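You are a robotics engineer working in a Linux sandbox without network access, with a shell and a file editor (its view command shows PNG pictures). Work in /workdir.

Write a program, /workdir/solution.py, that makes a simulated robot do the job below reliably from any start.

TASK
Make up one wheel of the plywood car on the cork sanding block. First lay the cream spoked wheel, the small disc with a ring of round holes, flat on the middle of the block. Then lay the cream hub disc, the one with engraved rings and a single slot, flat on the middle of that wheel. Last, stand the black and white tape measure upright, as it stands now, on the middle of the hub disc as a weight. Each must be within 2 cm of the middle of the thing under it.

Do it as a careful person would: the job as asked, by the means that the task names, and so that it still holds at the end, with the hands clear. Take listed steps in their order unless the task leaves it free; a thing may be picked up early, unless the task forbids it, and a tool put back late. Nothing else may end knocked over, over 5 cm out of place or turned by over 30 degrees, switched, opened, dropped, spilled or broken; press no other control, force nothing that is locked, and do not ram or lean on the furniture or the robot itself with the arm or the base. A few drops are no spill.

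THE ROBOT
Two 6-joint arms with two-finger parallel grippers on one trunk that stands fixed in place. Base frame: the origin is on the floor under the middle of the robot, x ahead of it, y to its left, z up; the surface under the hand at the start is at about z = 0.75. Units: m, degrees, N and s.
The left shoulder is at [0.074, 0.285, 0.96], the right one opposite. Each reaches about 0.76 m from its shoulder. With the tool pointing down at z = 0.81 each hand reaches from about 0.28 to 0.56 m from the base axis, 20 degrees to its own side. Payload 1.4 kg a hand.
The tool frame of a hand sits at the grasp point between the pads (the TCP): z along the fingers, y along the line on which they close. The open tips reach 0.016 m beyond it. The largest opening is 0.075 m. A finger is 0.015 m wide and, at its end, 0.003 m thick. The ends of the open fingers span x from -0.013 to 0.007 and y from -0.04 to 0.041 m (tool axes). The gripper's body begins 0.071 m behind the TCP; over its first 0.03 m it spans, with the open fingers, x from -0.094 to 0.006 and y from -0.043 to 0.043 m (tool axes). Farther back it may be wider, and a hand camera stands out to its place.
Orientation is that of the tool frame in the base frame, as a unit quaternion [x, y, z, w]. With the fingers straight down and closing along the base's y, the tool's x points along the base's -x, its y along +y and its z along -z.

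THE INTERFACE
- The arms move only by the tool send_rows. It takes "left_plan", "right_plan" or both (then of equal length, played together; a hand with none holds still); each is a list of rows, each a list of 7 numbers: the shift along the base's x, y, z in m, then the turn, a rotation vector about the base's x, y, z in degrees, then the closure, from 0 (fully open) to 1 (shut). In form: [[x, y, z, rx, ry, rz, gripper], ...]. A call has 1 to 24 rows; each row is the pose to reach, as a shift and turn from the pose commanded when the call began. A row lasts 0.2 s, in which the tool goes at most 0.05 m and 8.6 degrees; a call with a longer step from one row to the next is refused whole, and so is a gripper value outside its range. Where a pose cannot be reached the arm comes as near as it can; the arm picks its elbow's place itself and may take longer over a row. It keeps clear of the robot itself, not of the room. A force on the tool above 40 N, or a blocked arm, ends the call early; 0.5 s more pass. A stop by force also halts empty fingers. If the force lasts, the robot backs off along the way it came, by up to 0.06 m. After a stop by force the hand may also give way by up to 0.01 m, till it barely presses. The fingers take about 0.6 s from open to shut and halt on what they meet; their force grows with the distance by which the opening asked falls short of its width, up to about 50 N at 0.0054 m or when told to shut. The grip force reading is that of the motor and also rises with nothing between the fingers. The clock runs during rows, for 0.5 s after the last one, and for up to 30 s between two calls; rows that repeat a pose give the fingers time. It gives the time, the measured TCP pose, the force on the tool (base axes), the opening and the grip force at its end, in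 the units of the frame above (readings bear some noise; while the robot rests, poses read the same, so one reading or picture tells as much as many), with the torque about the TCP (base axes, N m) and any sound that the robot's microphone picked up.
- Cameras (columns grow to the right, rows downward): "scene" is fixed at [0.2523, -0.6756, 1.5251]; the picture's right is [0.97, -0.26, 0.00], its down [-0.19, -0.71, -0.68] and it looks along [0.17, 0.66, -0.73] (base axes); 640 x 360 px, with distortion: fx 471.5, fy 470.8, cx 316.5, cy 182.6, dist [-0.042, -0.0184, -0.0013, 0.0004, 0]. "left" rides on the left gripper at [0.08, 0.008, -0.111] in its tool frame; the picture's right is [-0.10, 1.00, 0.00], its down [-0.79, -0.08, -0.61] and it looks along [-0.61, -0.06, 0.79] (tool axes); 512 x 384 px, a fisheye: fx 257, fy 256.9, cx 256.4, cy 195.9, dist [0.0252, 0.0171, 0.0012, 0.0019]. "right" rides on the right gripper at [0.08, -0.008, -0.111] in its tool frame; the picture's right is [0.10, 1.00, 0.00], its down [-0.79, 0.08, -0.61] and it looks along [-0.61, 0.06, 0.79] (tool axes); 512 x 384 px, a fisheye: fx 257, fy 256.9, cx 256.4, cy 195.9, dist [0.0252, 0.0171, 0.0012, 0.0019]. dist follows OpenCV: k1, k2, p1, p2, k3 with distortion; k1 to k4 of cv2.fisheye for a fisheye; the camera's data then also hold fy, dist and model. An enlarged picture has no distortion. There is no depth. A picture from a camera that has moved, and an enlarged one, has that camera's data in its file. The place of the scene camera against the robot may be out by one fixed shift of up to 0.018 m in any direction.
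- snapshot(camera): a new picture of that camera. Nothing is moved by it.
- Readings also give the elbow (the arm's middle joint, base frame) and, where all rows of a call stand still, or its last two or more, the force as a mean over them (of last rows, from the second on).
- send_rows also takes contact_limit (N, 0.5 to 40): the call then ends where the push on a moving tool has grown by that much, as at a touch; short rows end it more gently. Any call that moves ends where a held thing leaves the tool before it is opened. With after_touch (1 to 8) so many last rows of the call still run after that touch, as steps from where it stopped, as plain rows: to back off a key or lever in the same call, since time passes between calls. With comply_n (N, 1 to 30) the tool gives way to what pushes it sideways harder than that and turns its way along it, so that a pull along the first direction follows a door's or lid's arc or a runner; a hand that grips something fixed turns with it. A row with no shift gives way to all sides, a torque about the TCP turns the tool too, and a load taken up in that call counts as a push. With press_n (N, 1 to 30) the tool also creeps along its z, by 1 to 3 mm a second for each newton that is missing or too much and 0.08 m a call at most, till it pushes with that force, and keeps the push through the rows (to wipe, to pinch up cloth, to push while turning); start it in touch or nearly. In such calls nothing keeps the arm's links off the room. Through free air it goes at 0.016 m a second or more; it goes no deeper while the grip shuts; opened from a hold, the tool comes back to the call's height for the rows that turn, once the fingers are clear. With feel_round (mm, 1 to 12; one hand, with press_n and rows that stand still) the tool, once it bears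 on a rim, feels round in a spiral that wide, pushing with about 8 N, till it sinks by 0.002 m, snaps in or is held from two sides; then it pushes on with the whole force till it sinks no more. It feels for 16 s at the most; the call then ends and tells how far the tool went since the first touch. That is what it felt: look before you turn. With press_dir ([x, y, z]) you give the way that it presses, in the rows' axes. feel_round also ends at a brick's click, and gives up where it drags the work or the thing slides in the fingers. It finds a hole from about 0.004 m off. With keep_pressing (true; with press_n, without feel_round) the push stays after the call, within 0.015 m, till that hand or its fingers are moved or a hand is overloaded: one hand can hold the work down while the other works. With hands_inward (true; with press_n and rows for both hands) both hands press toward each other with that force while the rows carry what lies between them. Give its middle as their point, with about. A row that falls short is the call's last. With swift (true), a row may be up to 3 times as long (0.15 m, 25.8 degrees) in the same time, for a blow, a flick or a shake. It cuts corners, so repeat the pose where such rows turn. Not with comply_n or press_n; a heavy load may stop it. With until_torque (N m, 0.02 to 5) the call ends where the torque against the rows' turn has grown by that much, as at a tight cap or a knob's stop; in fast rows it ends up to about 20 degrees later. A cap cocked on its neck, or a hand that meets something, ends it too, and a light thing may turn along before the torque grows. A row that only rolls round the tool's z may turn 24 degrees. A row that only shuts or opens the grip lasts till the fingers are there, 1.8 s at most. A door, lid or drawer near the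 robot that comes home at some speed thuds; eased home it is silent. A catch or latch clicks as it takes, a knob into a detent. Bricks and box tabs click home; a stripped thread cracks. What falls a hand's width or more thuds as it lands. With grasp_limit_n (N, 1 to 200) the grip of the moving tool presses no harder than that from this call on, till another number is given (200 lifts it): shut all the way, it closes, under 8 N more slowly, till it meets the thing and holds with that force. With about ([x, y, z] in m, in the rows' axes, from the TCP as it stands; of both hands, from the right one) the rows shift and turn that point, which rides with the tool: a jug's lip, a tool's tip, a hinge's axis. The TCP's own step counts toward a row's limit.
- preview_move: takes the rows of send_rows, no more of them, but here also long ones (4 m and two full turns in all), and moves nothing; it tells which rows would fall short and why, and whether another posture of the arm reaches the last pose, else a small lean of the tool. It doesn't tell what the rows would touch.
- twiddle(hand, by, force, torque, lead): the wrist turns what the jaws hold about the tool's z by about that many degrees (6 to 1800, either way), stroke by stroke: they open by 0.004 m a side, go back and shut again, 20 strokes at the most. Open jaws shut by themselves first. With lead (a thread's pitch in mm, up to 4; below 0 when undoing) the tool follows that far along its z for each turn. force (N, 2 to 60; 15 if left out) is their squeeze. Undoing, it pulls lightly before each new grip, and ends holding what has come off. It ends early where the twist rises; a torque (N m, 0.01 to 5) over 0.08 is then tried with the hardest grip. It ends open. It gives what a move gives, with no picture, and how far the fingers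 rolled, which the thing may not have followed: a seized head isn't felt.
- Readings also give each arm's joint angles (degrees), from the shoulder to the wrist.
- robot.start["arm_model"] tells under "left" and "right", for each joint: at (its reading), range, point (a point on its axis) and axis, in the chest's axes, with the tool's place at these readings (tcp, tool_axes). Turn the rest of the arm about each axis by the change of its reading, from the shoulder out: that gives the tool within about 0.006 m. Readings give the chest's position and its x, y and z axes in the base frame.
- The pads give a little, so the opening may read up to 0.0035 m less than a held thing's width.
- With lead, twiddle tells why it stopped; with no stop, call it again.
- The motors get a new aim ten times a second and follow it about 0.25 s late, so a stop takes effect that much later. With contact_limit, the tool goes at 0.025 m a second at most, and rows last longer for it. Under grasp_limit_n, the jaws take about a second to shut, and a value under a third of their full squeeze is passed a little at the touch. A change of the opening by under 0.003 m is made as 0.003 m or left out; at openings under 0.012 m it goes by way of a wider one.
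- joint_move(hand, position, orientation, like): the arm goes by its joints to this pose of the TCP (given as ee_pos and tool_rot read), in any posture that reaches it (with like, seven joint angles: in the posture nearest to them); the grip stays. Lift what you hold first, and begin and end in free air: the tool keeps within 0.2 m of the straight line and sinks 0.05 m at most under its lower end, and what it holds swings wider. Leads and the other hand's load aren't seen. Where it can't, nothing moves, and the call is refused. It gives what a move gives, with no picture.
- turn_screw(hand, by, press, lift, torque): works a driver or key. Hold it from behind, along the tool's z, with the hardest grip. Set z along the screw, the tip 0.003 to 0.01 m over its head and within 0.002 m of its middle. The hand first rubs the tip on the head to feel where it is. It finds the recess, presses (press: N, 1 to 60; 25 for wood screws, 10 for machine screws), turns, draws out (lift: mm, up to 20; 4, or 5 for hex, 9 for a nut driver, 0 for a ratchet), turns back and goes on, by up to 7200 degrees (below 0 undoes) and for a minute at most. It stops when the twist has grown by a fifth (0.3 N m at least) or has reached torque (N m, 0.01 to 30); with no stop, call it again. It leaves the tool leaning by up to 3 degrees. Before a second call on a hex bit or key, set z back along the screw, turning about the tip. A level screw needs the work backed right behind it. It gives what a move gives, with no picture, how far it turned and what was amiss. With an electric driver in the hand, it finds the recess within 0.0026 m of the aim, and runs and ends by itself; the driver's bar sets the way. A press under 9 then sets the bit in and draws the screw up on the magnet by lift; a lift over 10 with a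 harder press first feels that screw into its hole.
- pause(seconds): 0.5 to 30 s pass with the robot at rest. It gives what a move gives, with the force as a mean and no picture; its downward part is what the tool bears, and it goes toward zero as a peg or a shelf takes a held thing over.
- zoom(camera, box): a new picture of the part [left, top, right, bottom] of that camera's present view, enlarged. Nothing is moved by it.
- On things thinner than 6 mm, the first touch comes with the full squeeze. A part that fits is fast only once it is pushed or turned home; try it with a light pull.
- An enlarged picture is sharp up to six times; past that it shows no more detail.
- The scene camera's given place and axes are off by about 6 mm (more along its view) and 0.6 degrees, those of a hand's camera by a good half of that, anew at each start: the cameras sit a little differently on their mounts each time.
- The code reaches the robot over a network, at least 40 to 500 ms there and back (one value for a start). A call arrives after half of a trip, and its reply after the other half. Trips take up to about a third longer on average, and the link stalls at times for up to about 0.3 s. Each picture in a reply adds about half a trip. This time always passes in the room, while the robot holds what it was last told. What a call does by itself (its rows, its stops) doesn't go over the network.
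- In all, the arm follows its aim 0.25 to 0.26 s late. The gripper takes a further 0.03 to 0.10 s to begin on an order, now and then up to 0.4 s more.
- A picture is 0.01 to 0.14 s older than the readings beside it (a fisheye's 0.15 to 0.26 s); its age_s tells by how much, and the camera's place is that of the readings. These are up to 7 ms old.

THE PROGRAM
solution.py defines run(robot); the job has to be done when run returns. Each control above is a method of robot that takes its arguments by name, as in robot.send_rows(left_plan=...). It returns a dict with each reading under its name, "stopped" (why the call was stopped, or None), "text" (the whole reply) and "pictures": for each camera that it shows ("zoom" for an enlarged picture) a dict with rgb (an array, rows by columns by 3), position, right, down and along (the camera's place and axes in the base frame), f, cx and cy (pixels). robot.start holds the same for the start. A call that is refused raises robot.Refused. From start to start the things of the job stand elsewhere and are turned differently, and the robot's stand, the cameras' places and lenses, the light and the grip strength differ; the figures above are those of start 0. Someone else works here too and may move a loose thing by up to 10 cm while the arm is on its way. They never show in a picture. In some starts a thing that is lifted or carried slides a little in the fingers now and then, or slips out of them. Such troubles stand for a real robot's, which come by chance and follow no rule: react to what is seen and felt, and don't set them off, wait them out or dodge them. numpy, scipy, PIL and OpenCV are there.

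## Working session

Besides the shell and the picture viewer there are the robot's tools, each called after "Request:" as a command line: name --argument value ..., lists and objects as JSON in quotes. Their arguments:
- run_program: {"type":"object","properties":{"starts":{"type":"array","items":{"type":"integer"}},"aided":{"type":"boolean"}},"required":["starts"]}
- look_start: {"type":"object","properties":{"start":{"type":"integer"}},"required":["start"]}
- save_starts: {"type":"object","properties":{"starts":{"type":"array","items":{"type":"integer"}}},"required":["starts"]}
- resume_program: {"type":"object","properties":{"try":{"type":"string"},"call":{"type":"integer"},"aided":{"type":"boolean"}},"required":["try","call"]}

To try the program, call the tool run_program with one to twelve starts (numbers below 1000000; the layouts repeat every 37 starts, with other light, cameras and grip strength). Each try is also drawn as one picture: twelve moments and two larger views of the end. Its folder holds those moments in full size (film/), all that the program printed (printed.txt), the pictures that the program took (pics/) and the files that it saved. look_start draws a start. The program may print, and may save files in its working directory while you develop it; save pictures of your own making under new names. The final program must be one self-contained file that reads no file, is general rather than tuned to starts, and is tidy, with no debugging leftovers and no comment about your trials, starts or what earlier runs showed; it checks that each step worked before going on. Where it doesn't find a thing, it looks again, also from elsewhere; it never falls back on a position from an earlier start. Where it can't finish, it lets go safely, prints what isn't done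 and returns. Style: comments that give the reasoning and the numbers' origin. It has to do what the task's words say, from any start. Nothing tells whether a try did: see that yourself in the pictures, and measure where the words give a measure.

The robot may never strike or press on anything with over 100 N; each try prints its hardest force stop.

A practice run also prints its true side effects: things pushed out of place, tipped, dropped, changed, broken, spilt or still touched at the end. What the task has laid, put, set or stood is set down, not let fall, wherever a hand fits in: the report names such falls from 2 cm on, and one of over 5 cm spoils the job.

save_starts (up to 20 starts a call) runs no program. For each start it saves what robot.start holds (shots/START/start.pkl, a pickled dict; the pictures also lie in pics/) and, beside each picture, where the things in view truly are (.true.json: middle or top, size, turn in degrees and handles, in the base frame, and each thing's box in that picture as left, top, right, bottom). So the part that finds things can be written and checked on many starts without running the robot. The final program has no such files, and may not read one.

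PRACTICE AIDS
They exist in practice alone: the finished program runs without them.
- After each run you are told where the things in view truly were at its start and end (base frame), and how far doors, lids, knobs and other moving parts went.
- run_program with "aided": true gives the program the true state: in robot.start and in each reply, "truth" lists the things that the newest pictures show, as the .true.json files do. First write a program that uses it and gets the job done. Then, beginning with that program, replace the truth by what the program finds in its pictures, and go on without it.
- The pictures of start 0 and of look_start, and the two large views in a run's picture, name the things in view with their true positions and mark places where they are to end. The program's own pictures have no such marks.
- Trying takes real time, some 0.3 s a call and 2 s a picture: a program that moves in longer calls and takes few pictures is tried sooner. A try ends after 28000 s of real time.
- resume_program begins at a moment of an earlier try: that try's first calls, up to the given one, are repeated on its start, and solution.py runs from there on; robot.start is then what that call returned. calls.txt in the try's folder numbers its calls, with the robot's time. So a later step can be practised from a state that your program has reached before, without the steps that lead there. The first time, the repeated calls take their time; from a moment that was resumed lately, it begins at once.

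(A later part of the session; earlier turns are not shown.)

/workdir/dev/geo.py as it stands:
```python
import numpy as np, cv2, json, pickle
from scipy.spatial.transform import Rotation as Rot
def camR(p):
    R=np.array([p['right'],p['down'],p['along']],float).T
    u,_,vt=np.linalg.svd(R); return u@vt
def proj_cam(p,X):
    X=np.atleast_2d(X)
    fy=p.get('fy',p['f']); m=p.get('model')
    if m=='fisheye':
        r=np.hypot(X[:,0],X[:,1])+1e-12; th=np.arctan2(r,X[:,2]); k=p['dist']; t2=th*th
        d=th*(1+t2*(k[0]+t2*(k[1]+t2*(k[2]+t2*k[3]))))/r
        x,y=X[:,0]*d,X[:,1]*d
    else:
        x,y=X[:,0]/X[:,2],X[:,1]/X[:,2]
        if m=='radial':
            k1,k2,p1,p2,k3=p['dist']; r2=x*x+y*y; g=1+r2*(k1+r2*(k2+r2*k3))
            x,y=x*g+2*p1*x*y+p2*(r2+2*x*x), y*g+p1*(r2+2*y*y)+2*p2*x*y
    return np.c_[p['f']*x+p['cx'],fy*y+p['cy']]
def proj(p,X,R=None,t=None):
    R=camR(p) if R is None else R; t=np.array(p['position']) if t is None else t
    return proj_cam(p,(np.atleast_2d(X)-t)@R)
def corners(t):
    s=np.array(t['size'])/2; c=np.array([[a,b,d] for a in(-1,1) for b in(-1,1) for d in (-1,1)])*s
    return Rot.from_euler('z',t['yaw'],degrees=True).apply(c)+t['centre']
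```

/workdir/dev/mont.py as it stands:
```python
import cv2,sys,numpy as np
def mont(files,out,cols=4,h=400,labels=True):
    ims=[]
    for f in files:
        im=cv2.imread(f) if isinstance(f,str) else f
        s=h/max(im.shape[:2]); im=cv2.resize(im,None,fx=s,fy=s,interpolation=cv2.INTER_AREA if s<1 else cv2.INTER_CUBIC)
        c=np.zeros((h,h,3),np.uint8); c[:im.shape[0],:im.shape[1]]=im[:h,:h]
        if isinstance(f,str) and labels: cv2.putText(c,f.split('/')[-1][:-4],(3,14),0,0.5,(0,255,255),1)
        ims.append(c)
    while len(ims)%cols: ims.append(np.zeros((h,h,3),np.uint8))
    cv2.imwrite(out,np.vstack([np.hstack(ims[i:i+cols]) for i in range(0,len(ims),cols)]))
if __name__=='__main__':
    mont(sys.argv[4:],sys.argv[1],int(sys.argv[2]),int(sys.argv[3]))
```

Request:
run_program --starts '[4,25]' --aided true

```text
start 4: the program ran to its end; ended at 51 s after 46 calls; force stops 0; side effects: none; picture: runs/005_start4/film.png
truly, at the start (base frame, m): spoked wheel middle [0.386, -0.152, 0.751], turned -30.0 degrees; sanding block middle [0.383, -0.037, 0.765], turned 37.0 degrees; hub disc middle [0.481, -0.012, 0.751], turned 34.0 degrees; tape measure middle [0.398, 0.055, 0.783], turned 0.0 degrees; side panel middle [0.585, 0.09, 0.807], turned 18.0 degrees; dashboard middle [0.566, 0.041, 0.751], turned -109.0 degrees; windscreen frame middle [0.585, 0.118, 0.789], turned 108.0 degrees; side panel middle [0.58, 0.106, 0.757], turned 18.0 degrees; steering wheel middle [0.588, 0.104, 0.771], turned 108.0 degrees; console rib middle [0.59, 0.04, 0.751], turned -99.0 degrees; bulkhead middle [0.608, 0.098, 0.78], turned 108.0 degrees; wing mirror middle [0.566, 0.189, 0.751], turned 40.0 degrees; wing mirror middle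 [0.605, -0.04, 0.751], turned -116.0 degrees; seat side middle [0.592, -0.076, 0.751], turned -68.0 degrees; axle bar middle [0.624, -0.002, 0.751], turned -102.0 degrees; belly plate middle [0.622, 0.173, 0.751], turned -78.0 degrees
truly, at the end (base frame, m): spoked wheel middle [0.386, -0.152, 0.751], turned -30.0 degrees; sanding block middle [0.383, -0.037, 0.765], turned 37.0 degrees; hub disc middle [0.481, -0.012, 0.751], turned 34.0 degrees; tape measure middle [0.398, 0.055, 0.783], turned 0.0 degrees; wood chip middle [0.478, -0.076, 0.751], turned -102.0 degrees; floor plate middle [0.597, -0.099, 0.754], turned -123.0 degrees; seat side middle [0.592, -0.076, 0.751], turned -68.0 degrees; axle bar middle [0.58, -0.25, 0.751], turned -90.0 degrees; wood chip middle [0.558, 0.001, 0.751], turned -130.0 degrees; wing mirror middle [0.605, -0.04, 0.751], turned -116.0 degrees; dashboard middle [0.566, 0.041, 0.751], turned -109.0 degrees; nose panel middle [0.631, -0.25, 0.751], turned -90.0 degrees; console rib middle [0.59, 0.04, 0.751], turned -99.0 degrees; cross brace middle [0.649, -0.059, 0.753], turned -105.0 degrees; axle bar middle [0.624, -0.002, 0.751], turned -102.0 degrees; rear bumper middle [0.579, -0.35, 0.751], turned -90.0 degrees
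ot [-0.34  0.34 -0.23] F [1.77, 0.91, -0.4] w 0.0749 [0.1, 16.4, 0.0, 104.3, 59.7, 90.3, 0.4]  
goto     t  18.7 cmd [ 386. -152.  871.] err [-1.   2.4  1.9] rot [0.32 0.24 0.26] F [3.9, 1.0, 0.4] w 0.0749 [23.7, 22.9, 0.0, 100.8, 47.2, 93.7, 23.2]  
goto     t  21.1 cmd [ 386. -152.  811.] err [1.8 2.7 6.5] rot [ 0.46 -0.55  0.04] F [-0.29, 0.12, 2.03] w 0.0749 [23.6, 28.0, 0.0, 107.1, 35.1, 93.7, 23.2]  
goto     t  22.6 cmd [ 386. -152.  796.] err [1.3 2.3 4.9] rot [ 0.46 -0.44  0.04] F [0.76, 0.07, 1.38] w 0.0749 [23.6, 29.9, 0.0, 108.5, 31.9, 93.7, 23.2]  
goto     t  24.1 cmd [ 386. -152.  781.] err [0.8 2.4 4.6] rot [ 0.45 -0.21  0.15] F [-0.46, -0.09, 1.93] w 0.0749 [23.7, 31.9, 0.0, 109.5, 29.0, 93.7, 23.2]  
goto     t  25.6 cmd [ 386. -152.  811.] err [-4.5  0.  -6.4] rot [-0.13  0.94  0.22] F [-0.22, -0.04, -2.78] w 0.0749 [23.6, 29.5, 0.0, 108.3, 33.9, 93.7, 23.2]  
goto     t  27.3 cmd [ 356. -152.  811.] err [-0.6 -0.2 -2.9] rot [-0.02  0.71  0.23] F [4.79, 1.49, -1.27] w 0.0749 [25.4, 24.6, 0.0, 115.0, 32.0, 93.9, 24.9]  
goto     t  29.0 cmd [ 386. -122.  811.] err [ 0.1 -1.   1.9] rot [ 0.46 -0.33  0.04] F [-3.79, -2.49, 0.84] w 0.0749 [27.3, 30.5, 0.0, 104.3, 35.7, 94.3, 26.9]  
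goto     t  30.9 cmd [ 386. -182.  811.] err [ 0.1 -0.9 -2.6] rot [-0.54  0.36 -0.39] F [4.27, 2.1, -1.01] w 0.0749 [19.1, 27.4, 0.0, 110.5, 33.2, 93.7, 19.2]  
goto     t  32.6 cmd [ 386. -152.  811.] err [-0.7 -0.2 -1.8] rot [0.19 0.66 0.27] F [3.05, 0.87, -0.99] w 0.0749 [25.2, 22.6, 0.0, 118.4, 21.4, 97.8, 23.7]  
goto     t  34.7 cmd [ 366. -152.  811.] err [-2.  -0.4  2.1] rot [-0.23 -0.46 -0.23] F [-4.96, -1.18, 0.84] w 0.0749 [23.2, 32.1, 0.0, 102.7, 44.8, 90.4, 23.4]  
goto     t  37.6 cmd [ 386. -152.  811.] err [ 0.2 -1.6 -0.1] rot [-0.37  0.14 -0.55] F [0.87, 0.0, 0.11] w 0.0749 [25.7, 32.7, 0.0, 101.6, 41.2, 88.5, -18.7]  
goto     t  40.5 cmd [ 386. -152.  811.] err [1.9 1.2 1. ] rot [ 0.57 -0.24 -0.49] F [1.09, 0.29, 0.14] w 0.0749 [30.3, 32.7, 0.0, 102.0, 44.9, 89.6, -59.2]  
goto     t  45.0 cmd [ 386. -152.  811.] err [-2.   0.9 -2. ] rot [0.07 0.94 0.47] F [2.16, 1.32, -0.89] w 0.0749 [23.6, 29.4, 0.0, 107.2, 34.9, 93.5, 22.8]  
goto     t  47.9 cmd [ 386. -152.  811.] err [1.  0.8 1.6] rot [ 0.18 -0.65  0.32] F [-1.6, -0.27, 0.62] w 0.0749 [20.3, 29.7, 0.0, 106.0, 41.5, 94.7, 64.9]  
goto     t  50.4 cmd [ 386. -152.  811.] err [-1.7 -1.1 -3.4] rot [-0.45  0.53  0.3 ] F [4.31, 2.07, -1.42] w 0.0749 [17.5, 28.1, 0.0, 110.7, 41.9, 90.3, 97.2]

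start 25: the program ran to its end; ended at 45 s after 46 calls; force stops 0; side effects: none; picture: runs/005_start25/film.png
truly, at the start (base frame, m): spoked wheel middle [0.413, -0.216, 0.751], turned -20.0 degrees; sanding block middle [0.382, -0.098, 0.765], turned -97.0 degrees; hub disc middle [0.471, -0.009, 0.751], turned 82.0 degrees; tape measure middle [0.436, 0.047, 0.783], turned 0.0 degrees; side panel middle [0.585, 0.09, 0.807], turned 18.0 degrees; dashboard middle [0.566, 0.041, 0.751], turned -109.0 degrees; windscreen frame middle [0.585, 0.118, 0.789], turned 108.0 degrees; side panel middle [0.58, 0.106, 0.757], turned 18.0 degrees; steering wheel middle [0.588, 0.104, 0.771], turned 108.0 degrees; console rib middle [0.59, 0.04, 0.751], turned -99.0 degrees; bulkhead middle [0.608, 0.098, 0.78], turned 108.0 degrees; wing mirror middle [0.605, -0.04, 0.751], turned -116.0 degrees; seat side middle [0.592, -0.076, 0.751], turned -68.0 degrees; axle bar middle [0.624, -0.002, 0.751], turned -102.0 degrees; belly plate middle [0.622, 0.173, 0.751], turned -78.0 degrees; bonnet middle [0.628, 0.168, 0.76], turned -89.0 degrees
truly, at the end (base frame, m): spoked wheel middle [0.413, -0.216, 0.751], turned -20.0 degrees; sanding block middle [0.382, -0.098, 0.765], turned -97.0 degrees; hub disc middle [0.471, -0.009, 0.751], turned 82.0 degrees; tape measure middle [0.436, 0.047, 0.783], turned 0.0 degrees; wood chip middle [0.478, -0.076, 0.751], turned -102.0 degrees; axle bar middle [0.58, -0.25, 0.751], turned -90.0 degrees; rear bumper middle [0.579, -0.35, 0.751], turned -90.0 degrees; floor plate middle [0.597, -0.099, 0.754], turned -123.0 degrees; nose panel middle [0.631, -0.25, 0.751], turned -90.0 degrees; seat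 side middle [0.592, -0.076, 0.751], turned -68.0 degrees; wing mirror middle [0.605, -0.04, 0.751], turned -116.0 degrees; front bumper middle [0.609, -0.41, 0.751], turned -90.0 degrees; cross brace middle [0.649, -0.059, 0.753], turned -105.0 degrees; seat bar middle [0.66, -0.061, 0.751], turned 71.0 degrees; cross strip middle [0.659, -0.055, 0.758], turned -108.0 degrees; seat side middle [0.64, -0.032, 0.751], turned -135.0 degrees
.5 -0.5] rot [-0.34  0.23 -0.  ] F [3.93, 0.44, 0.49] w 0.075 [0.2, 16.1, 0.0, 104.7, 59.4, 90.3, 0.2]  
goto     t  16.8 cmd [ 413. -216.  871.] err [-2.8  0.9  2.2] rot [0.31 0.02 0.37] F [-4.2, -1.7, 0.4] w 0.075 [13.0, 23.2, 0.0, 100.3, 46.7, 91.8, 12.4]  
goto     t  18.7 cmd [ 413. -216.  811.] err [1.3 1.  5.5] rot [ 0.22 -0.44  0.13] F [0.33, 0.39, 2.05] w 0.075 [12.9, 28.9, 0.0, 106.0, 34.7, 92.1, 12.6]  
goto     t  20.0 cmd [ 413. -216.  796.] err [1.8 1.3 5.4] rot [ 0.22 -0.44  0.13] F [-0.09, 0.19, 1.75] w 0.075 [13.0, 30.8, 0.0, 106.9, 32.0, 92.1, 12.6]  
goto     t  21.3 cmd [ 413. -216.  781.] err [3.1 1.2 5.1] rot [ 0.22 -0.44  0.13] F [-0.61, 0.08, 1.89] w 0.075 [12.9, 32.9, 0.0, 107.7, 29.1, 92.1, 12.6]  
goto     t  22.6 cmd [ 413. -216.  811.] err [-3.7 -0.8 -5.4] rot [-0.12  0.94  0.1 ] F [-0.67, 0.19, -2.97] w 0.075 [12.9, 30.4, 0.0, 106.5, 34.3, 92.1, 12.6]  
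goto     t  23.8 cmd [ 383. -216.  811.] err [ 0.4 -0.4 -1.1] rot [-0.02  0.48  0.23] F [4.98, 0.85, -1.08] w 0.075 [13.9, 25.0, 0.0, 113.9, 31.9, 92.3, 13.4]  
goto     t  25.3 cmd [ 413. -186.  811.] err [-0.8  0.9  3.3] rot [ 0.31 -0.44  0.37] F [-4.04, -1.91, 0.37] w 0.075 [17.4, 30.3, 0.0, 104.3, 35.3, 92.8, 16.8]  
goto     t  27.0 cmd [ 413. -246.  811.] err [-0.7 -1.  -3. ] rot [-0.55  0.48 -0.28] F [4.77, 1.02, -1.12] w 0.075 [8.5, 29.3, 0.0, 107.6, 33.8, 92.0, 8.5]  
goto     t  28.5 cmd [ 413. -216.  811.] err [ 0.5 -0.3 -0.9] rot [0.07 0.55 0.25] F [4.99, 0.77, -1.65] w 0.075 [13.8, 23.1, 0.0, 117.6, 20.3, 94.4, 12.9]  
goto     t  30.4 cmd [ 393. -216.  811.] err [-0.2  0.2  2.6] rot [-0.34 -0.46  0.11] F [-4.88, -0.78, 0.61] w 0.075 [12.8, 33.6, 0.0, 100.1, 46.0, 90.5, 12.7]  
goto     t  33.0 cmd [ 413. -216.  811.] err [-0.2 -1.  -2. ] rot [-0.4   0.5  -0.54] F [3.09, 0.75, -0.52] w 0.075 [15.6, 33.8, 0.0, 100.3, 42.1, 87.8, -28.9]  
goto     t  35.7 cmd [ 413. -216.  811.] err [ 0.1  1.  -3.4] rot [ 0.24  0.4  -0.4 ] F [2.97, 0.89, -0.99] w 0.075 [19.8, 32.9, 0.0, 102.9, 44.5, 89.5, -69.8]  
goto     t  40.0 cmd [ 413. -216.  811.] err [-0.8  0.8 -4.3] rot [0.05 0.6  0.69] F [5.03, 1.5, -1.37] w 0.075 [13.0, 30.5, 0.0, 106.0, 34.3, 91.9, 12.1]  
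goto     t  42.7 cmd [ 413. -216.  811.] err [-0.8  0.9  1.9] rot [-0.02 -0.19  0.66] F [-5.24, -0.82, 0.12] w 0.075 [9.8, 31.3, 0.0, 103.2, 42.3, 94.1, 54.1]  
goto     t  45.0 cmd [ 413. -216.  811.] err [-1.7 -0.3 -4.2] rot [-0.53  0.44  0.55] F [5.03, 0.91, -1.18] w 0.075 [6.6, 30.4, 0.0, 107.1, 42.9, 90.5, 86.2]
```

```bash
cd /workdir; ls runs/005_start4/pics/*.png | tr '\n' ' '; f=($(ls runs/005_start4/pics/*zoom.png)); python3 dev/mont.py tmp/a.png 4 480 ${f[@]:0:12}
```

```text
runs/005_start4/pics/000_left.png runs/005_start4/pics/000_right.png runs/005_start4/pics/000_scene.png runs/005_start4/pics/005_zoom.png runs/005_start4/pics/007_zoom.png runs/005_start4/pics/008_zoom.png runs/005_start4/pics/009_zoom.png runs/005_start4/pics/012_zoom.png runs/005_start4/pics/014_zoom.png runs/005_start4/pics/018_right.png runs/005_start4/pics/019_zoom.png runs/005_start4/pics/020_zoom.png runs/005_start4/pics/022_zoom.png runs/005_start4/pics/024_zoom.png runs/005_start4/pics/027_zoom.png runs/005_start4/pics/029_zoom.png runs/005_start4/pics/031_zoom.png runs/005_start4/pics/033_zoom.png runs/005_start4/pics/036_zoom.png runs/005_start4/pics/038_zoom.png runs/005_start4/pics/041_zoom.png runs/005_start4/pics/043_zoom.png runs/005_start4/pics/046_zoom.png runs/005_start4/pics/048_zoom.png runs/005_start4/pics/051_zoom.png runs/005_start4/pics/053_zoom.png 
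```

View /workdir/tmp/a.png

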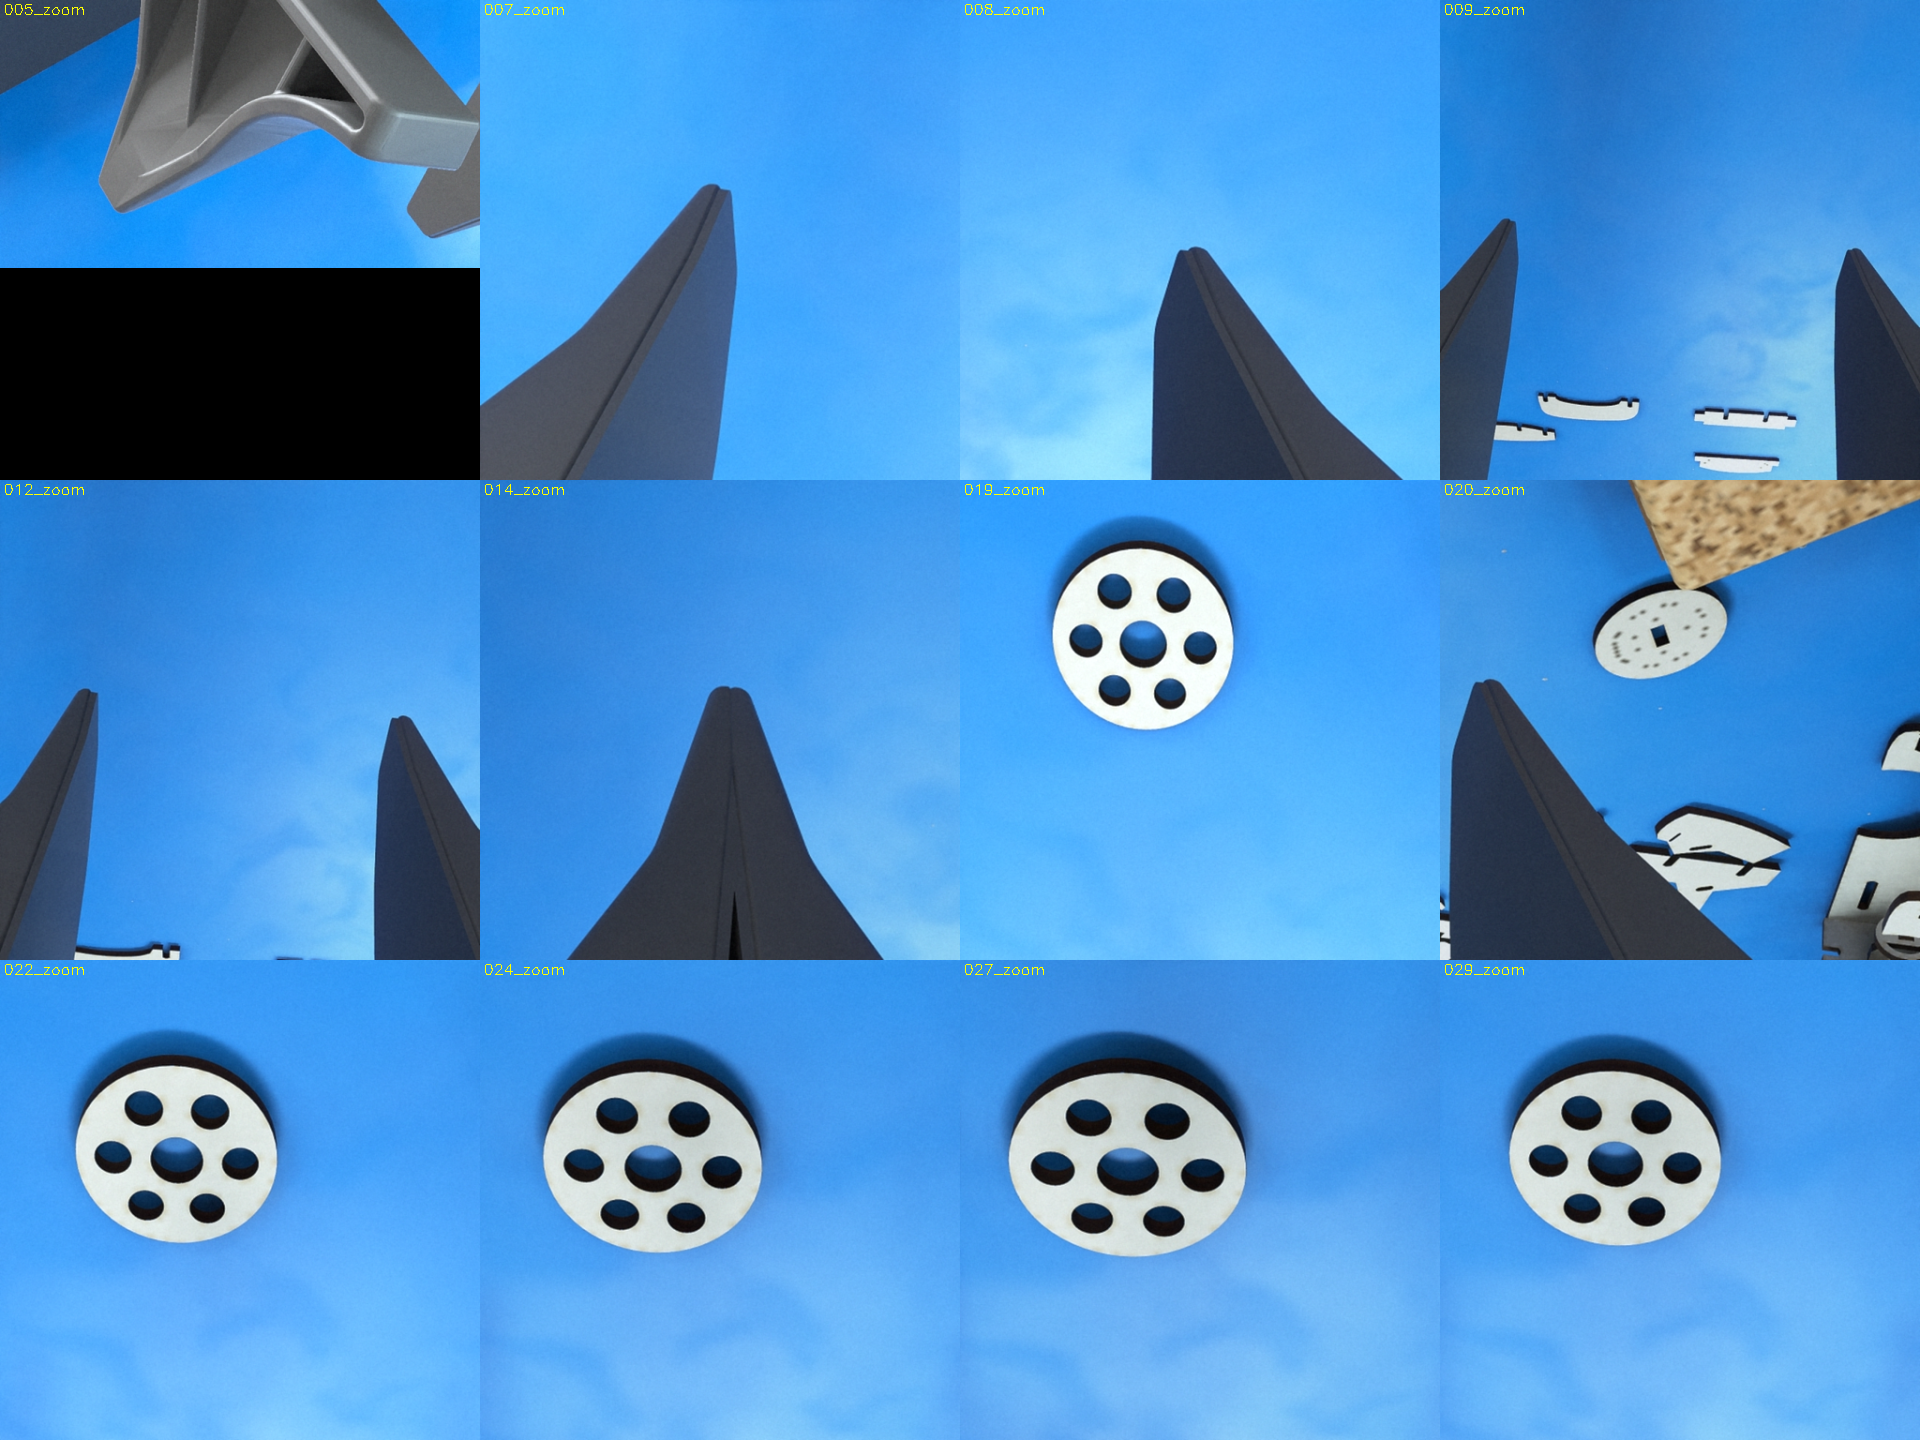

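```bash
cd /workdir; f=($(ls runs/005_start25/pics/*zoom.png)); echo ${f[@]:0:3}; python3 dev/mont.py tmp/a.png 2 800 ${f[@]:0:2}; python3 -c "
import cv2; a=cv2.imread('tmp/a.png'); cv2.imwrite('tmp/a.png',(255*(a[:450]/255.)**0.6).astype('uint8'))"; head -8 runs/005_start25/printed.txt | cut -c1-200
```

```text
runs/005_start25/pics/005_zoom.png runs/005_start25/pics/006_zoom.png runs/005_start25/pics/008_zoom.png
goto     t   3.0 cmd [250. 400. 980.] err [-1.2  1.7  1.6] rot [ 0.34 -0.11 -0.  ] F [-1.3, -1.0, -0.1] w 0.075 [-23.4, -4.2, 0.0, 108.3, 75.6, 90.3, -23.4]  
goto     t   4.7 cmd [ 400. -300. 1000.] err [-0.4 -0.9 -0.3] rot [ 0.23 -0.11 -0.11] F [-9.9, -0.7, -4.4] w 0.075 [-0.3, 25.6, 0.0, 68.5, 85.7, 89.8, -0.1]  
goto     t   7.1 cmd [ 400. -330.  980.] err [1.6 0.6 3.2] rot [ 0.97 -0.77 -0.03] F [-0.8, -1.9, 1.9] w 0.075 [13.5, 32.1, 0.0, 74.9, 86.4, 135.5, 19.5]  
goto     t   9.7 cmd [ 350. -300.  900.] err [0.2 1.2 0.2] rot [-0.23  0.46 -0.34] F [6.5, -0.8, 1.4] w 0.075 [0.3, 16.5, 0.0, 104.1, 60.0, 90.2, 0.6]  
goto     t  11.6 cmd [ 350. -300.  900.] err [-0.1  0.7  0. ] rot [-0.34  0.57 -0.23] F [3.16, 0.4, 0.32] w 0.045 [0.2, 16.5, 0.0, 104.1, 60.0, 90.3, 0.4]  
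goto     t  13.5 cmd [ 350. -300.  900.] err [-0.5  0.6 -0.4] rot [-0.34  0.23 -0.  ] F [2.7, 0.55, 0.08] w 0.0 [0.2, 16.1, 0.0, 104.7, 59.5, 90.3, 0.2]  
goto     t  15.4 cmd [ 350. -300.  900.] err [-0.5  0.5 -0.5] rot [-0.34  0.23 -0.  ] F [3.93, 0.44, 0.49] w 0.075 [0.2, 16.1, 0.0, 104.7, 59.4, 90.3, 0.2]  
goto     t  16.8 cmd [ 413. -216.  871.] err [-2.8  0.9  2.2] rot [0.31 0.02 0.37] F [-4.2, -1.7, 0.4] w 0.075 [13.0, 23.2, 0.0, 100.3, 46.7, 91.8, 12.4]  
```

View /workdir/tmp/a.png

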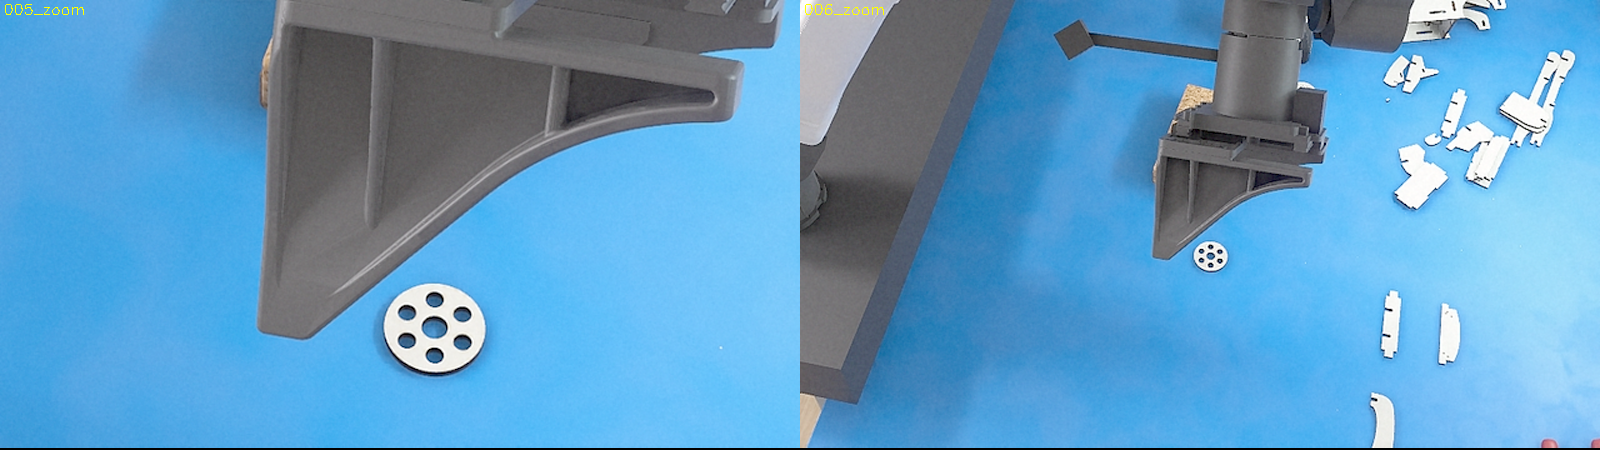

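```bash
cd /workdir; cat > dev/vis0.py <<'E'
import numpy as np, cv2
from scipy.spatial.transform import Rotation as Rot
from scipy.optimize import least_squares
from scipy import ndimage as ndi
from geo import *
def rays_cam(p,uv):
    uv=np.atleast_2d(uv).astype(float)
    x=(uv[:,0]-p['cx'])/p['f']; y=(uv[:,1]-p['cy'])/p.get('fy',p['f'])
    d=np.c_[x,y,np.ones(len(x))]; return d/np.linalg.norm(d,axis=1)[:,None]
def basis(n):
    a=np.cross(n,[0,1,0.]); a/=np.linalg.norm(a); return a,np.cross(n,a)
def fit_disc(p,r,z=0.753):
    rgb=p['rgb'].astype(np.float32); w=rgb.min(2); ws=cv2.GaussianBlur(w,(0,0),0.8)
    m=(ws>0.72*np.percentile(ws,99)).astype(np.uint8)
    cs,_=cv2.findContours(m,cv2.RETR_EXTERNAL,cv2.CHAIN_APPROX_NONE)
    best=None
    for c in cs:
        if cv2.contourArea(c)<1500: continue
        e=cv2.fitEllipse(c); s=abs(cv2.contourArea(c)/(np.pi/4*e[1][0]*e[1][1])-1)
        if best is None or s<best[0]: best=(s,c)
    if best is None: return None
    uv=best[1][:,0,:]; R=camR(p); n0=R.T@[0,0,1.]; a,b=basis(n0)
    d=rays_cam(p,uv); P=d*((z-p['position'][2])/(d@n0))[:,None]
    x=np.r_[P.mean(0),0,0]
    def nrm(x): n=n0+x[3]*a+x[4]*b; return n/np.linalg.norm(n)
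    def res(x):
        n=nrm(x); P=d*((x[:3]@n)/(d@n))[:,None]
        return np.r_[(np.linalg.norm(P-x[:3],axis=1)-r)*p['f']/np.linalg.norm(x[:3]),x[3:]/0.2]
    x=least_squares(res,x,loss='soft_l1',x_scale=[.01,.01,.01,.1,.1]).x
    for it in range(2):
        n=nrm(x); u,v=basis(n); t=np.linspace(0,2*np.pi,240,endpoint=False); s=np.linspace(0.93,1.07,57)
        dirs=np.cos(t)[:,None]*u+np.sin(t)[:,None]*v
        px=proj_cam(p,(x[:3]+r*s[None,:,None]*dirs[:,None,:]).reshape(-1,3))
        pr=ndi.map_coordinates(ws,[px[:,1],px[:,0]],order=1).reshape(240,-1)
        g=np.maximum(-np.gradient(pr,axis=1),0); g=np.maximum(g-0.3*g.max(1,keepdims=True),0)
        se=(g*s).sum(1)/(g.sum(1)+1e-9)
        P=x[:3]+r*se[:,None]*dirs; d=P/np.linalg.norm(P,axis=1)[:,None]
        f=least_squares(res,x,loss='cauchy',f_scale=0.3,x_scale=[.01,.01,.01,.1,.1]); x=f.x
    return x[:3],nrm(x),np.median(np.abs(f.fun))
E
cat > tmp/t2.py <<'E'
import sys; sys.path.insert(0,'dev')
from vis0 import *
np.set_printoptions(precision=2,suppress=True,linewidth=200,floatmode='fixed')
for run in sys.argv[1:]:
    L=pickle.load(open(f'runs/{run}/log.pkl','rb')); T={t['name']:np.array(t['centre']) for t in L[0][2]['truth']}
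    W=T['spoked wheel'].copy(); W[2]=0.753; seen=False
    for n,a,r in L:
        if 'right_ee_pos' in r: st=r
        if n=='snapshot': seen=True
        if n=='zoom' and seen:
            p=r['pictures']['zoom']; o=fit_disc(p,0.0155)
            if o is None: print('none'); continue
            c,nn,e=o; R=camR(p); cw=R@c+p['position']; nw=R@nn
            w=np.cross(nw,[0,0,1.]); Q=Rot.from_rotvec(w); tcp=np.array(st['right_ee_pos'])
            true_tcp=W+Q.apply(tcp-cw)
            Rt=Rot.from_quat(st['right_tool_rot'])
            print(np.array(st['right_joint angles'])[[0,1,3,4,5,6]].round(),f'e{e:.2f} tilt',np.degrees(w[:2]),'tool',np.degrees(Rt.inv().apply(w))[:2],'tcp err',(true_tcp-tcp)*1000)
E
python3 tmp/t2.py 005_start4 005_start25
```

```text
[ 24.00  23.00 101.00  47.00  94.00  23.00] e0.04 tilt [ 1.52 -5.43] tool [-1.48 -5.44] tcp err [3.83 9.00 2.47]
[ 24.00  23.00 101.00  47.00  94.00  23.00] e0.04 tilt [ 1.44 -5.40] tool [-1.40 -5.41] tcp err [ -89.39 -138.11    5.60]
[ 24.00  28.00 107.00  35.00  94.00  23.00] e0.04 tilt [ 1.55 -5.39] tool [-1.53 -5.39] tcp err [3.46 9.68 2.29]
[ 24.00  30.00 108.00  32.00  94.00  23.00] e0.05 tilt [ 1.56 -5.40] tool [-1.53 -5.40] tcp err [3.65 9.61 1.99]
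[ 24.00  32.00 110.00  29.00  94.00  23.00] e0.06 tilt [ 1.54 -5.40] tool [-1.51 -5.40] tcp err [3.48 9.18 1.67]
[ 24.00  30.00 108.00  34.00  94.00  23.00] e0.05 tilt [ 1.43 -5.41] tool [-1.39 -5.41] tcp err [3.35 8.88 1.64]
[ 25.00  25.00 115.00  32.00  94.00  25.00] e0.05 tilt [ 1.61 -5.35] tool [-1.57 -5.36] tcp err [3.75 7.63 1.61]
[ 27.00  30.00 104.00  36.00  94.00  27.00] e0.05 tilt [ 1.90 -5.33] tool [-1.87 -5.33] tcp err [ 2.35 10.05  1.92]
[ 19.00  27.00 110.00  33.00  94.00  19.00] e0.04 tilt [ 0.94 -5.53] tool [-0.95 -5.52] tcp err [5.52 7.28 1.62]
[ 25.00  23.00 118.00  21.00  98.00  24.00] e0.05 tilt [ 2.04 -5.26] tool [-1.91 -5.27] tcp err [3.74 8.61 6.14]
[ 23.00  32.00 103.00  45.00  90.00  23.00] e0.05 tilt [ 0.98 -5.59] tool [-1.00 -5.58] tcp err [ 2.63  8.20 -2.81]
[ 26.00  33.00 102.00  41.00  88.00 -19.00] e0.04 tilt [ 1.19 -5.20] tool [ 2.79 -4.54] tcp err [ 1.35 10.51 -0.11]
[ 30.00  33.00 102.00  45.00  90.00 -59.00] e0.04 tilt [ 1.42 -5.11] tool [ 5.10 -1.47] tcp err [-2.86 11.98  0.07]
[ 24.00  29.00 107.00  35.00  94.00  23.00] e0.05 tilt [ 1.46 -5.40] tool [-1.40 -5.41] tcp err [3.09 9.82 1.59]
[ 20.00  30.00 106.00  42.00  95.00  65.00] e0.04 tilt [ 0.84 -5.96] tool [-4.77 -3.65] tcp err [4.47 5.34 0.73]
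[ 18.00  28.00 111.00  42.00  90.00  97.00] e0.05 tilt [ 0.12 -6.00] tool [-5.92 -0.95] tcp err [3.07 1.89 0.57]
[ 13.00  23.00 100.00  47.00  92.00  12.00] e0.04 tilt [ 2.15 -2.40] tool [-2.10 -2.41] tcp err [-3.68  3.17  6.40]
[ 13.00  23.00 100.00  47.00  92.00  12.00] e0.04 tilt [ 1.88 -2.25] tool [-1.84 -2.26] tcp err [ -57.25 -209.17    9.97]
[ 13.00  29.00 106.00  35.00  92.00  13.00] e0.05 tilt [ 2.11 -2.39] tool [-2.07 -2.40] tcp err [-2.98  3.92  6.11]
[ 13.00  31.00 107.00  32.00  92.00  13.00] e0.06 tilt [ 2.15 -2.40] tool [-2.11 -2.40] tcp err [-3.10  3.82  5.88]
[ 13.00  33.00 108.00  29.00  92.00  13.00] e0.06 tilt [ 2.13 -2.37] tool [-2.09 -2.38] tcp err [-3.19  4.21  5.80]
[ 13.00  30.00 106.00  34.00  92.00  13.00] e0.06 tilt [ 2.08 -2.33] tool [-2.05 -2.33] tcp err [-3.37  4.21  5.58]
[ 14.00  25.00 114.00  32.00  92.00  13.00] e0.06 tilt [ 2.15 -2.32] tool [-2.11 -2.33] tcp err [-3.17  2.25  5.64]
[ 17.00  30.00 104.00  35.00  93.00  17.00] e0.05 tilt [ 2.42 -2.24] tool [-2.37 -2.25] tcp err [-4.24  3.73  6.04]
[  8.00  29.00 108.00  34.00  92.00   8.00] e0.05 tilt [ 1.75 -2.54] tool [-1.74 -2.53] tcp err [-2.06  3.02  5.54]
[ 14.00  23.00 118.00  20.00  94.00  13.00] e0.05 tilt [ 2.30 -2.26] tool [-2.16 -2.27] tcp err [-3.92  3.25  6.44]
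[ 13.00  34.00 100.00  46.00  90.00  13.00] e0.05 tilt [ 1.75 -2.53] tool [-1.75 -2.53] tcp err [-2.75  3.49  4.68]
[ 16.00  34.00 100.00  42.00  88.00 -29.00] e0.05 tilt [ 2.01 -2.32] tool [ 0.19 -3.07] tcp err [-3.48  0.21  4.42]
[ 20.00  33.00 103.00  44.00  90.00 -70.00] e0.04 tilt [ 2.38 -2.26] tool [ 2.24 -2.40] tcp err [-2.55 -1.23  4.02]
[ 13.00  30.00 106.00  34.00  92.00  12.00] e0.06 tilt [ 2.09 -2.35] tool [-2.03 -2.37] tcp err [-3.63  4.37  5.81]
[ 10.00  31.00 103.00  42.00  94.00  54.00] e0.05 tilt [ 1.88 -2.53] tool [-3.11 -0.50] tcp err [0.03 5.59 6.10]
[  7.00  30.00 107.00  43.00  90.00  86.00] e0.05 tilt [ 1.53 -2.41] tool [-2.65  1.06] tcp err [2.72 3.77 7.00]
```

```bash
cd /workdir; cat > tmp/t3.py <<'E'
import sys; sys.path.insert(0,'dev')
from vis0 import *; from kin import *
np.set_printoptions(precision=2,suppress=True,linewidth=200,floatmode='fixed')
for run in sys.argv[1:]:
    L=pickle.load(open(f'runs/{run}/log.pkl','rb')); T={t['name']:np.array(t['centre']) for t in L[0][2]['truth']}
    k=Kin(L[0][2],'right'); seen=False; obs=[]
    for n,a,r in L:
        if 'right_ee_pos' in r: st=r
        if n=='snapshot': seen=True
        if n=='zoom' and seen:
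            p=r['pictures']['zoom']; o=fit_disc(p,0.0155)
            Rt=Rot.from_quat(st['right_tool_rot']).as_matrix(); tcp=np.array(st['right_ee_pos'])
            q,_=k.ik(tcp,Rt,np.radians(st['right_joint angles'])[J])
            obs.append((q,camR(p),p['position'],o[0],o[1],'hub disc' if len(obs)==1 else 'spoked wheel'))
    for mode in ['joints','joints+base','joints+base+r']:
      def res(x,show=False):
        out=[]
        for q,Rc,pc,c,n,name in obs:
            p0,R0,_=k.fk(q); p1,R1,_=k.fk(q+x[:6]); D=R1@R0.T
            M=R0.T@Rc; pm=R0.T@(pc-p0)
            Rc1=R1@Rot.from_rotvec(x[6:9]).as_matrix()@M; pc1=p1+R1@(pm+x[9:12])+x[12:15]
            W=np.r_[T[name][:2]+(x[15:17] if name[0]=='s' else x[17:19]),0.753]
            sc=(1+x[19]) if name[0]=='s' else 30/31*(1+x[20])
            e=Rc1@c*sc+pc1-W; en=(Rc1@n)[:2]
            if show: print(e*1000,np.degrees(en))
            out+=list(e/0.0003)+list(en/np.radians(0.05))
        return np.r_[out,x[:6]/np.radians(3),x[6:9]/np.radians(0.3),x[9:12]/0.003,x[12:15]/(0.01 if 'base' in mode else 1e-5),x[15:19]/0.0003,x[19]/(0.02 if 'r' in mode.split('+') else 1e-5),x[20]/0.02]
      f=least_squares(res,np.zeros(21),x_scale=0.01); x=f.x
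      print(run,mode,'cost',round(f.cost,1),'dq',np.degrees(x[:6]),'cam',np.degrees(x[6:9]),x[9:12]*1000,'base',x[12:15]*1000,'dia',31*(1+x[19]),30*(1+x[20]))
    res(x,True)
E
python3 tmp/t3.py 005_start4 005_start25
```

```text
005_start4 joints cost 208.6 dq [ 1.64 -3.67  5.08 -6.66  1.89  3.01] cam [-0.26  0.05  0.06] [-3.75  0.28  2.43] base [-0.00 -0.00  0.00] dia 30.99998838688554 30.16678100142131
005_start4 joints+base cost 64.6 dq [ 0.30  0.01  0.12 -5.42  1.81  2.43] cam [-0.31  0.07  0.04] [-2.66 -0.26  3.54] base [-21.31   0.66   4.29] dia 30.999997164586322 30.411948163785254
005_start4 joints+base+r cost 60.2 dq [ 0.44 -0.24  0.62 -5.67  1.81  2.45] cam [-0.31  0.07  0.04] [-3.53 -0.14  4.34] base [-19.33   0.49   3.82] dia 30.703717243817763 30.217628256894677
[-0.01  0.13 -0.35] [0.00 0.04]
[-0.01  0.01  0.01] [-0.03 -0.05]
[ 0.18 -0.53 -0.09] [-0.03  0.03]
[-0.07 -0.52  0.09] [-0.02  0.05]
[ 0.05 -0.12  0.24] [-0.03  0.04]
[ 0.30 -0.04 -0.26] [-0.05 -0.01]
[-0.47  0.57 -0.10] [-0.07 -0.00]
[-0.24  0.61  0.19] [-0.04  0.05]
[-0.11 -0.14  0.06] [ 0.01 -0.10]
[-0.26  0.77 -0.00] [-0.11 -0.04]
[ 0.29 -0.40  0.28] [ 0.10 -0.02]
[-0.48  0.78 -0.03] [ 0.09 -0.07]
[ 0.25 -0.24  0.44] [0.03 0.13]
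[ 0.51 -0.90 -0.16] [-0.04  0.03]
[-0.04 -0.24 -0.21] [ 0.08 -0.00]
[ 0.14  0.25 -0.12] [ 0.10 -0.10]
005_start25 joints cost 108.1 dq [-0.41 -2.24  2.82 -3.33 -1.32  1.76] cam [ 0.17 -0.05 -0.02] [ 3.00  1.53 -3.18] base [-0.00 -0.00 -0.00] dia 30.999993445179385 30.334448015982808
005_start25 joints+base cost 72.8 dq [-0.41 -0.43  0.19 -2.52 -1.32  1.78] cam [ 0.17 -0.04 -0.02] [ 3.53  1.34 -3.92] base [-9.07 -2.32  0.28] dia 30.9999970014959 30.476421487324362
005_start25 joints+base+r cost 69.0 dq [-0.27 -0.62  0.57 -2.71 -1.32  1.79] cam [ 0.17 -0.05 -0.02] [ 2.76  1.41 -3.15] base [-7.69 -2.66 -0.03] dia 30.756314406787812 30.332172538706306
[ 0.19  0.23 -0.41] [0.03 0.06]
[-0.02 -0.07 -0.07] [-0.13 -0.20]
[-0.31 -0.20 -0.30] [0.01 0.01]
[-0.14 -0.12 -0.10] [0.02 0.06]
[ 0.04 -0.43 -0.07] [-0.01  0.03]
[ 0.29 -0.65  0.01] [-0.06  0.03]
[-0.35  0.71 -0.17] [-0.03  0.04]
[-0.31  0.58 -0.04] [0.02 0.15]
[ 0.19 -0.04  0.02] [-0.01 -0.13]
[0.02 0.56 0.02] [-0.11 -0.05]
[-0.18 -0.34 -0.03] [ 0.13 -0.06]
[-0.17  0.71  0.28] [ 0.02 -0.06]
[ 0.05 -0.03  0.57] [0.02 0.11]
[ 0.44 -0.74 -0.16] [-0.03  0.02]
[-0.05 -0.51  0.16] [0.08 0.08]
[0.31 0.36 0.30] [ 0.02 -0.09]
```

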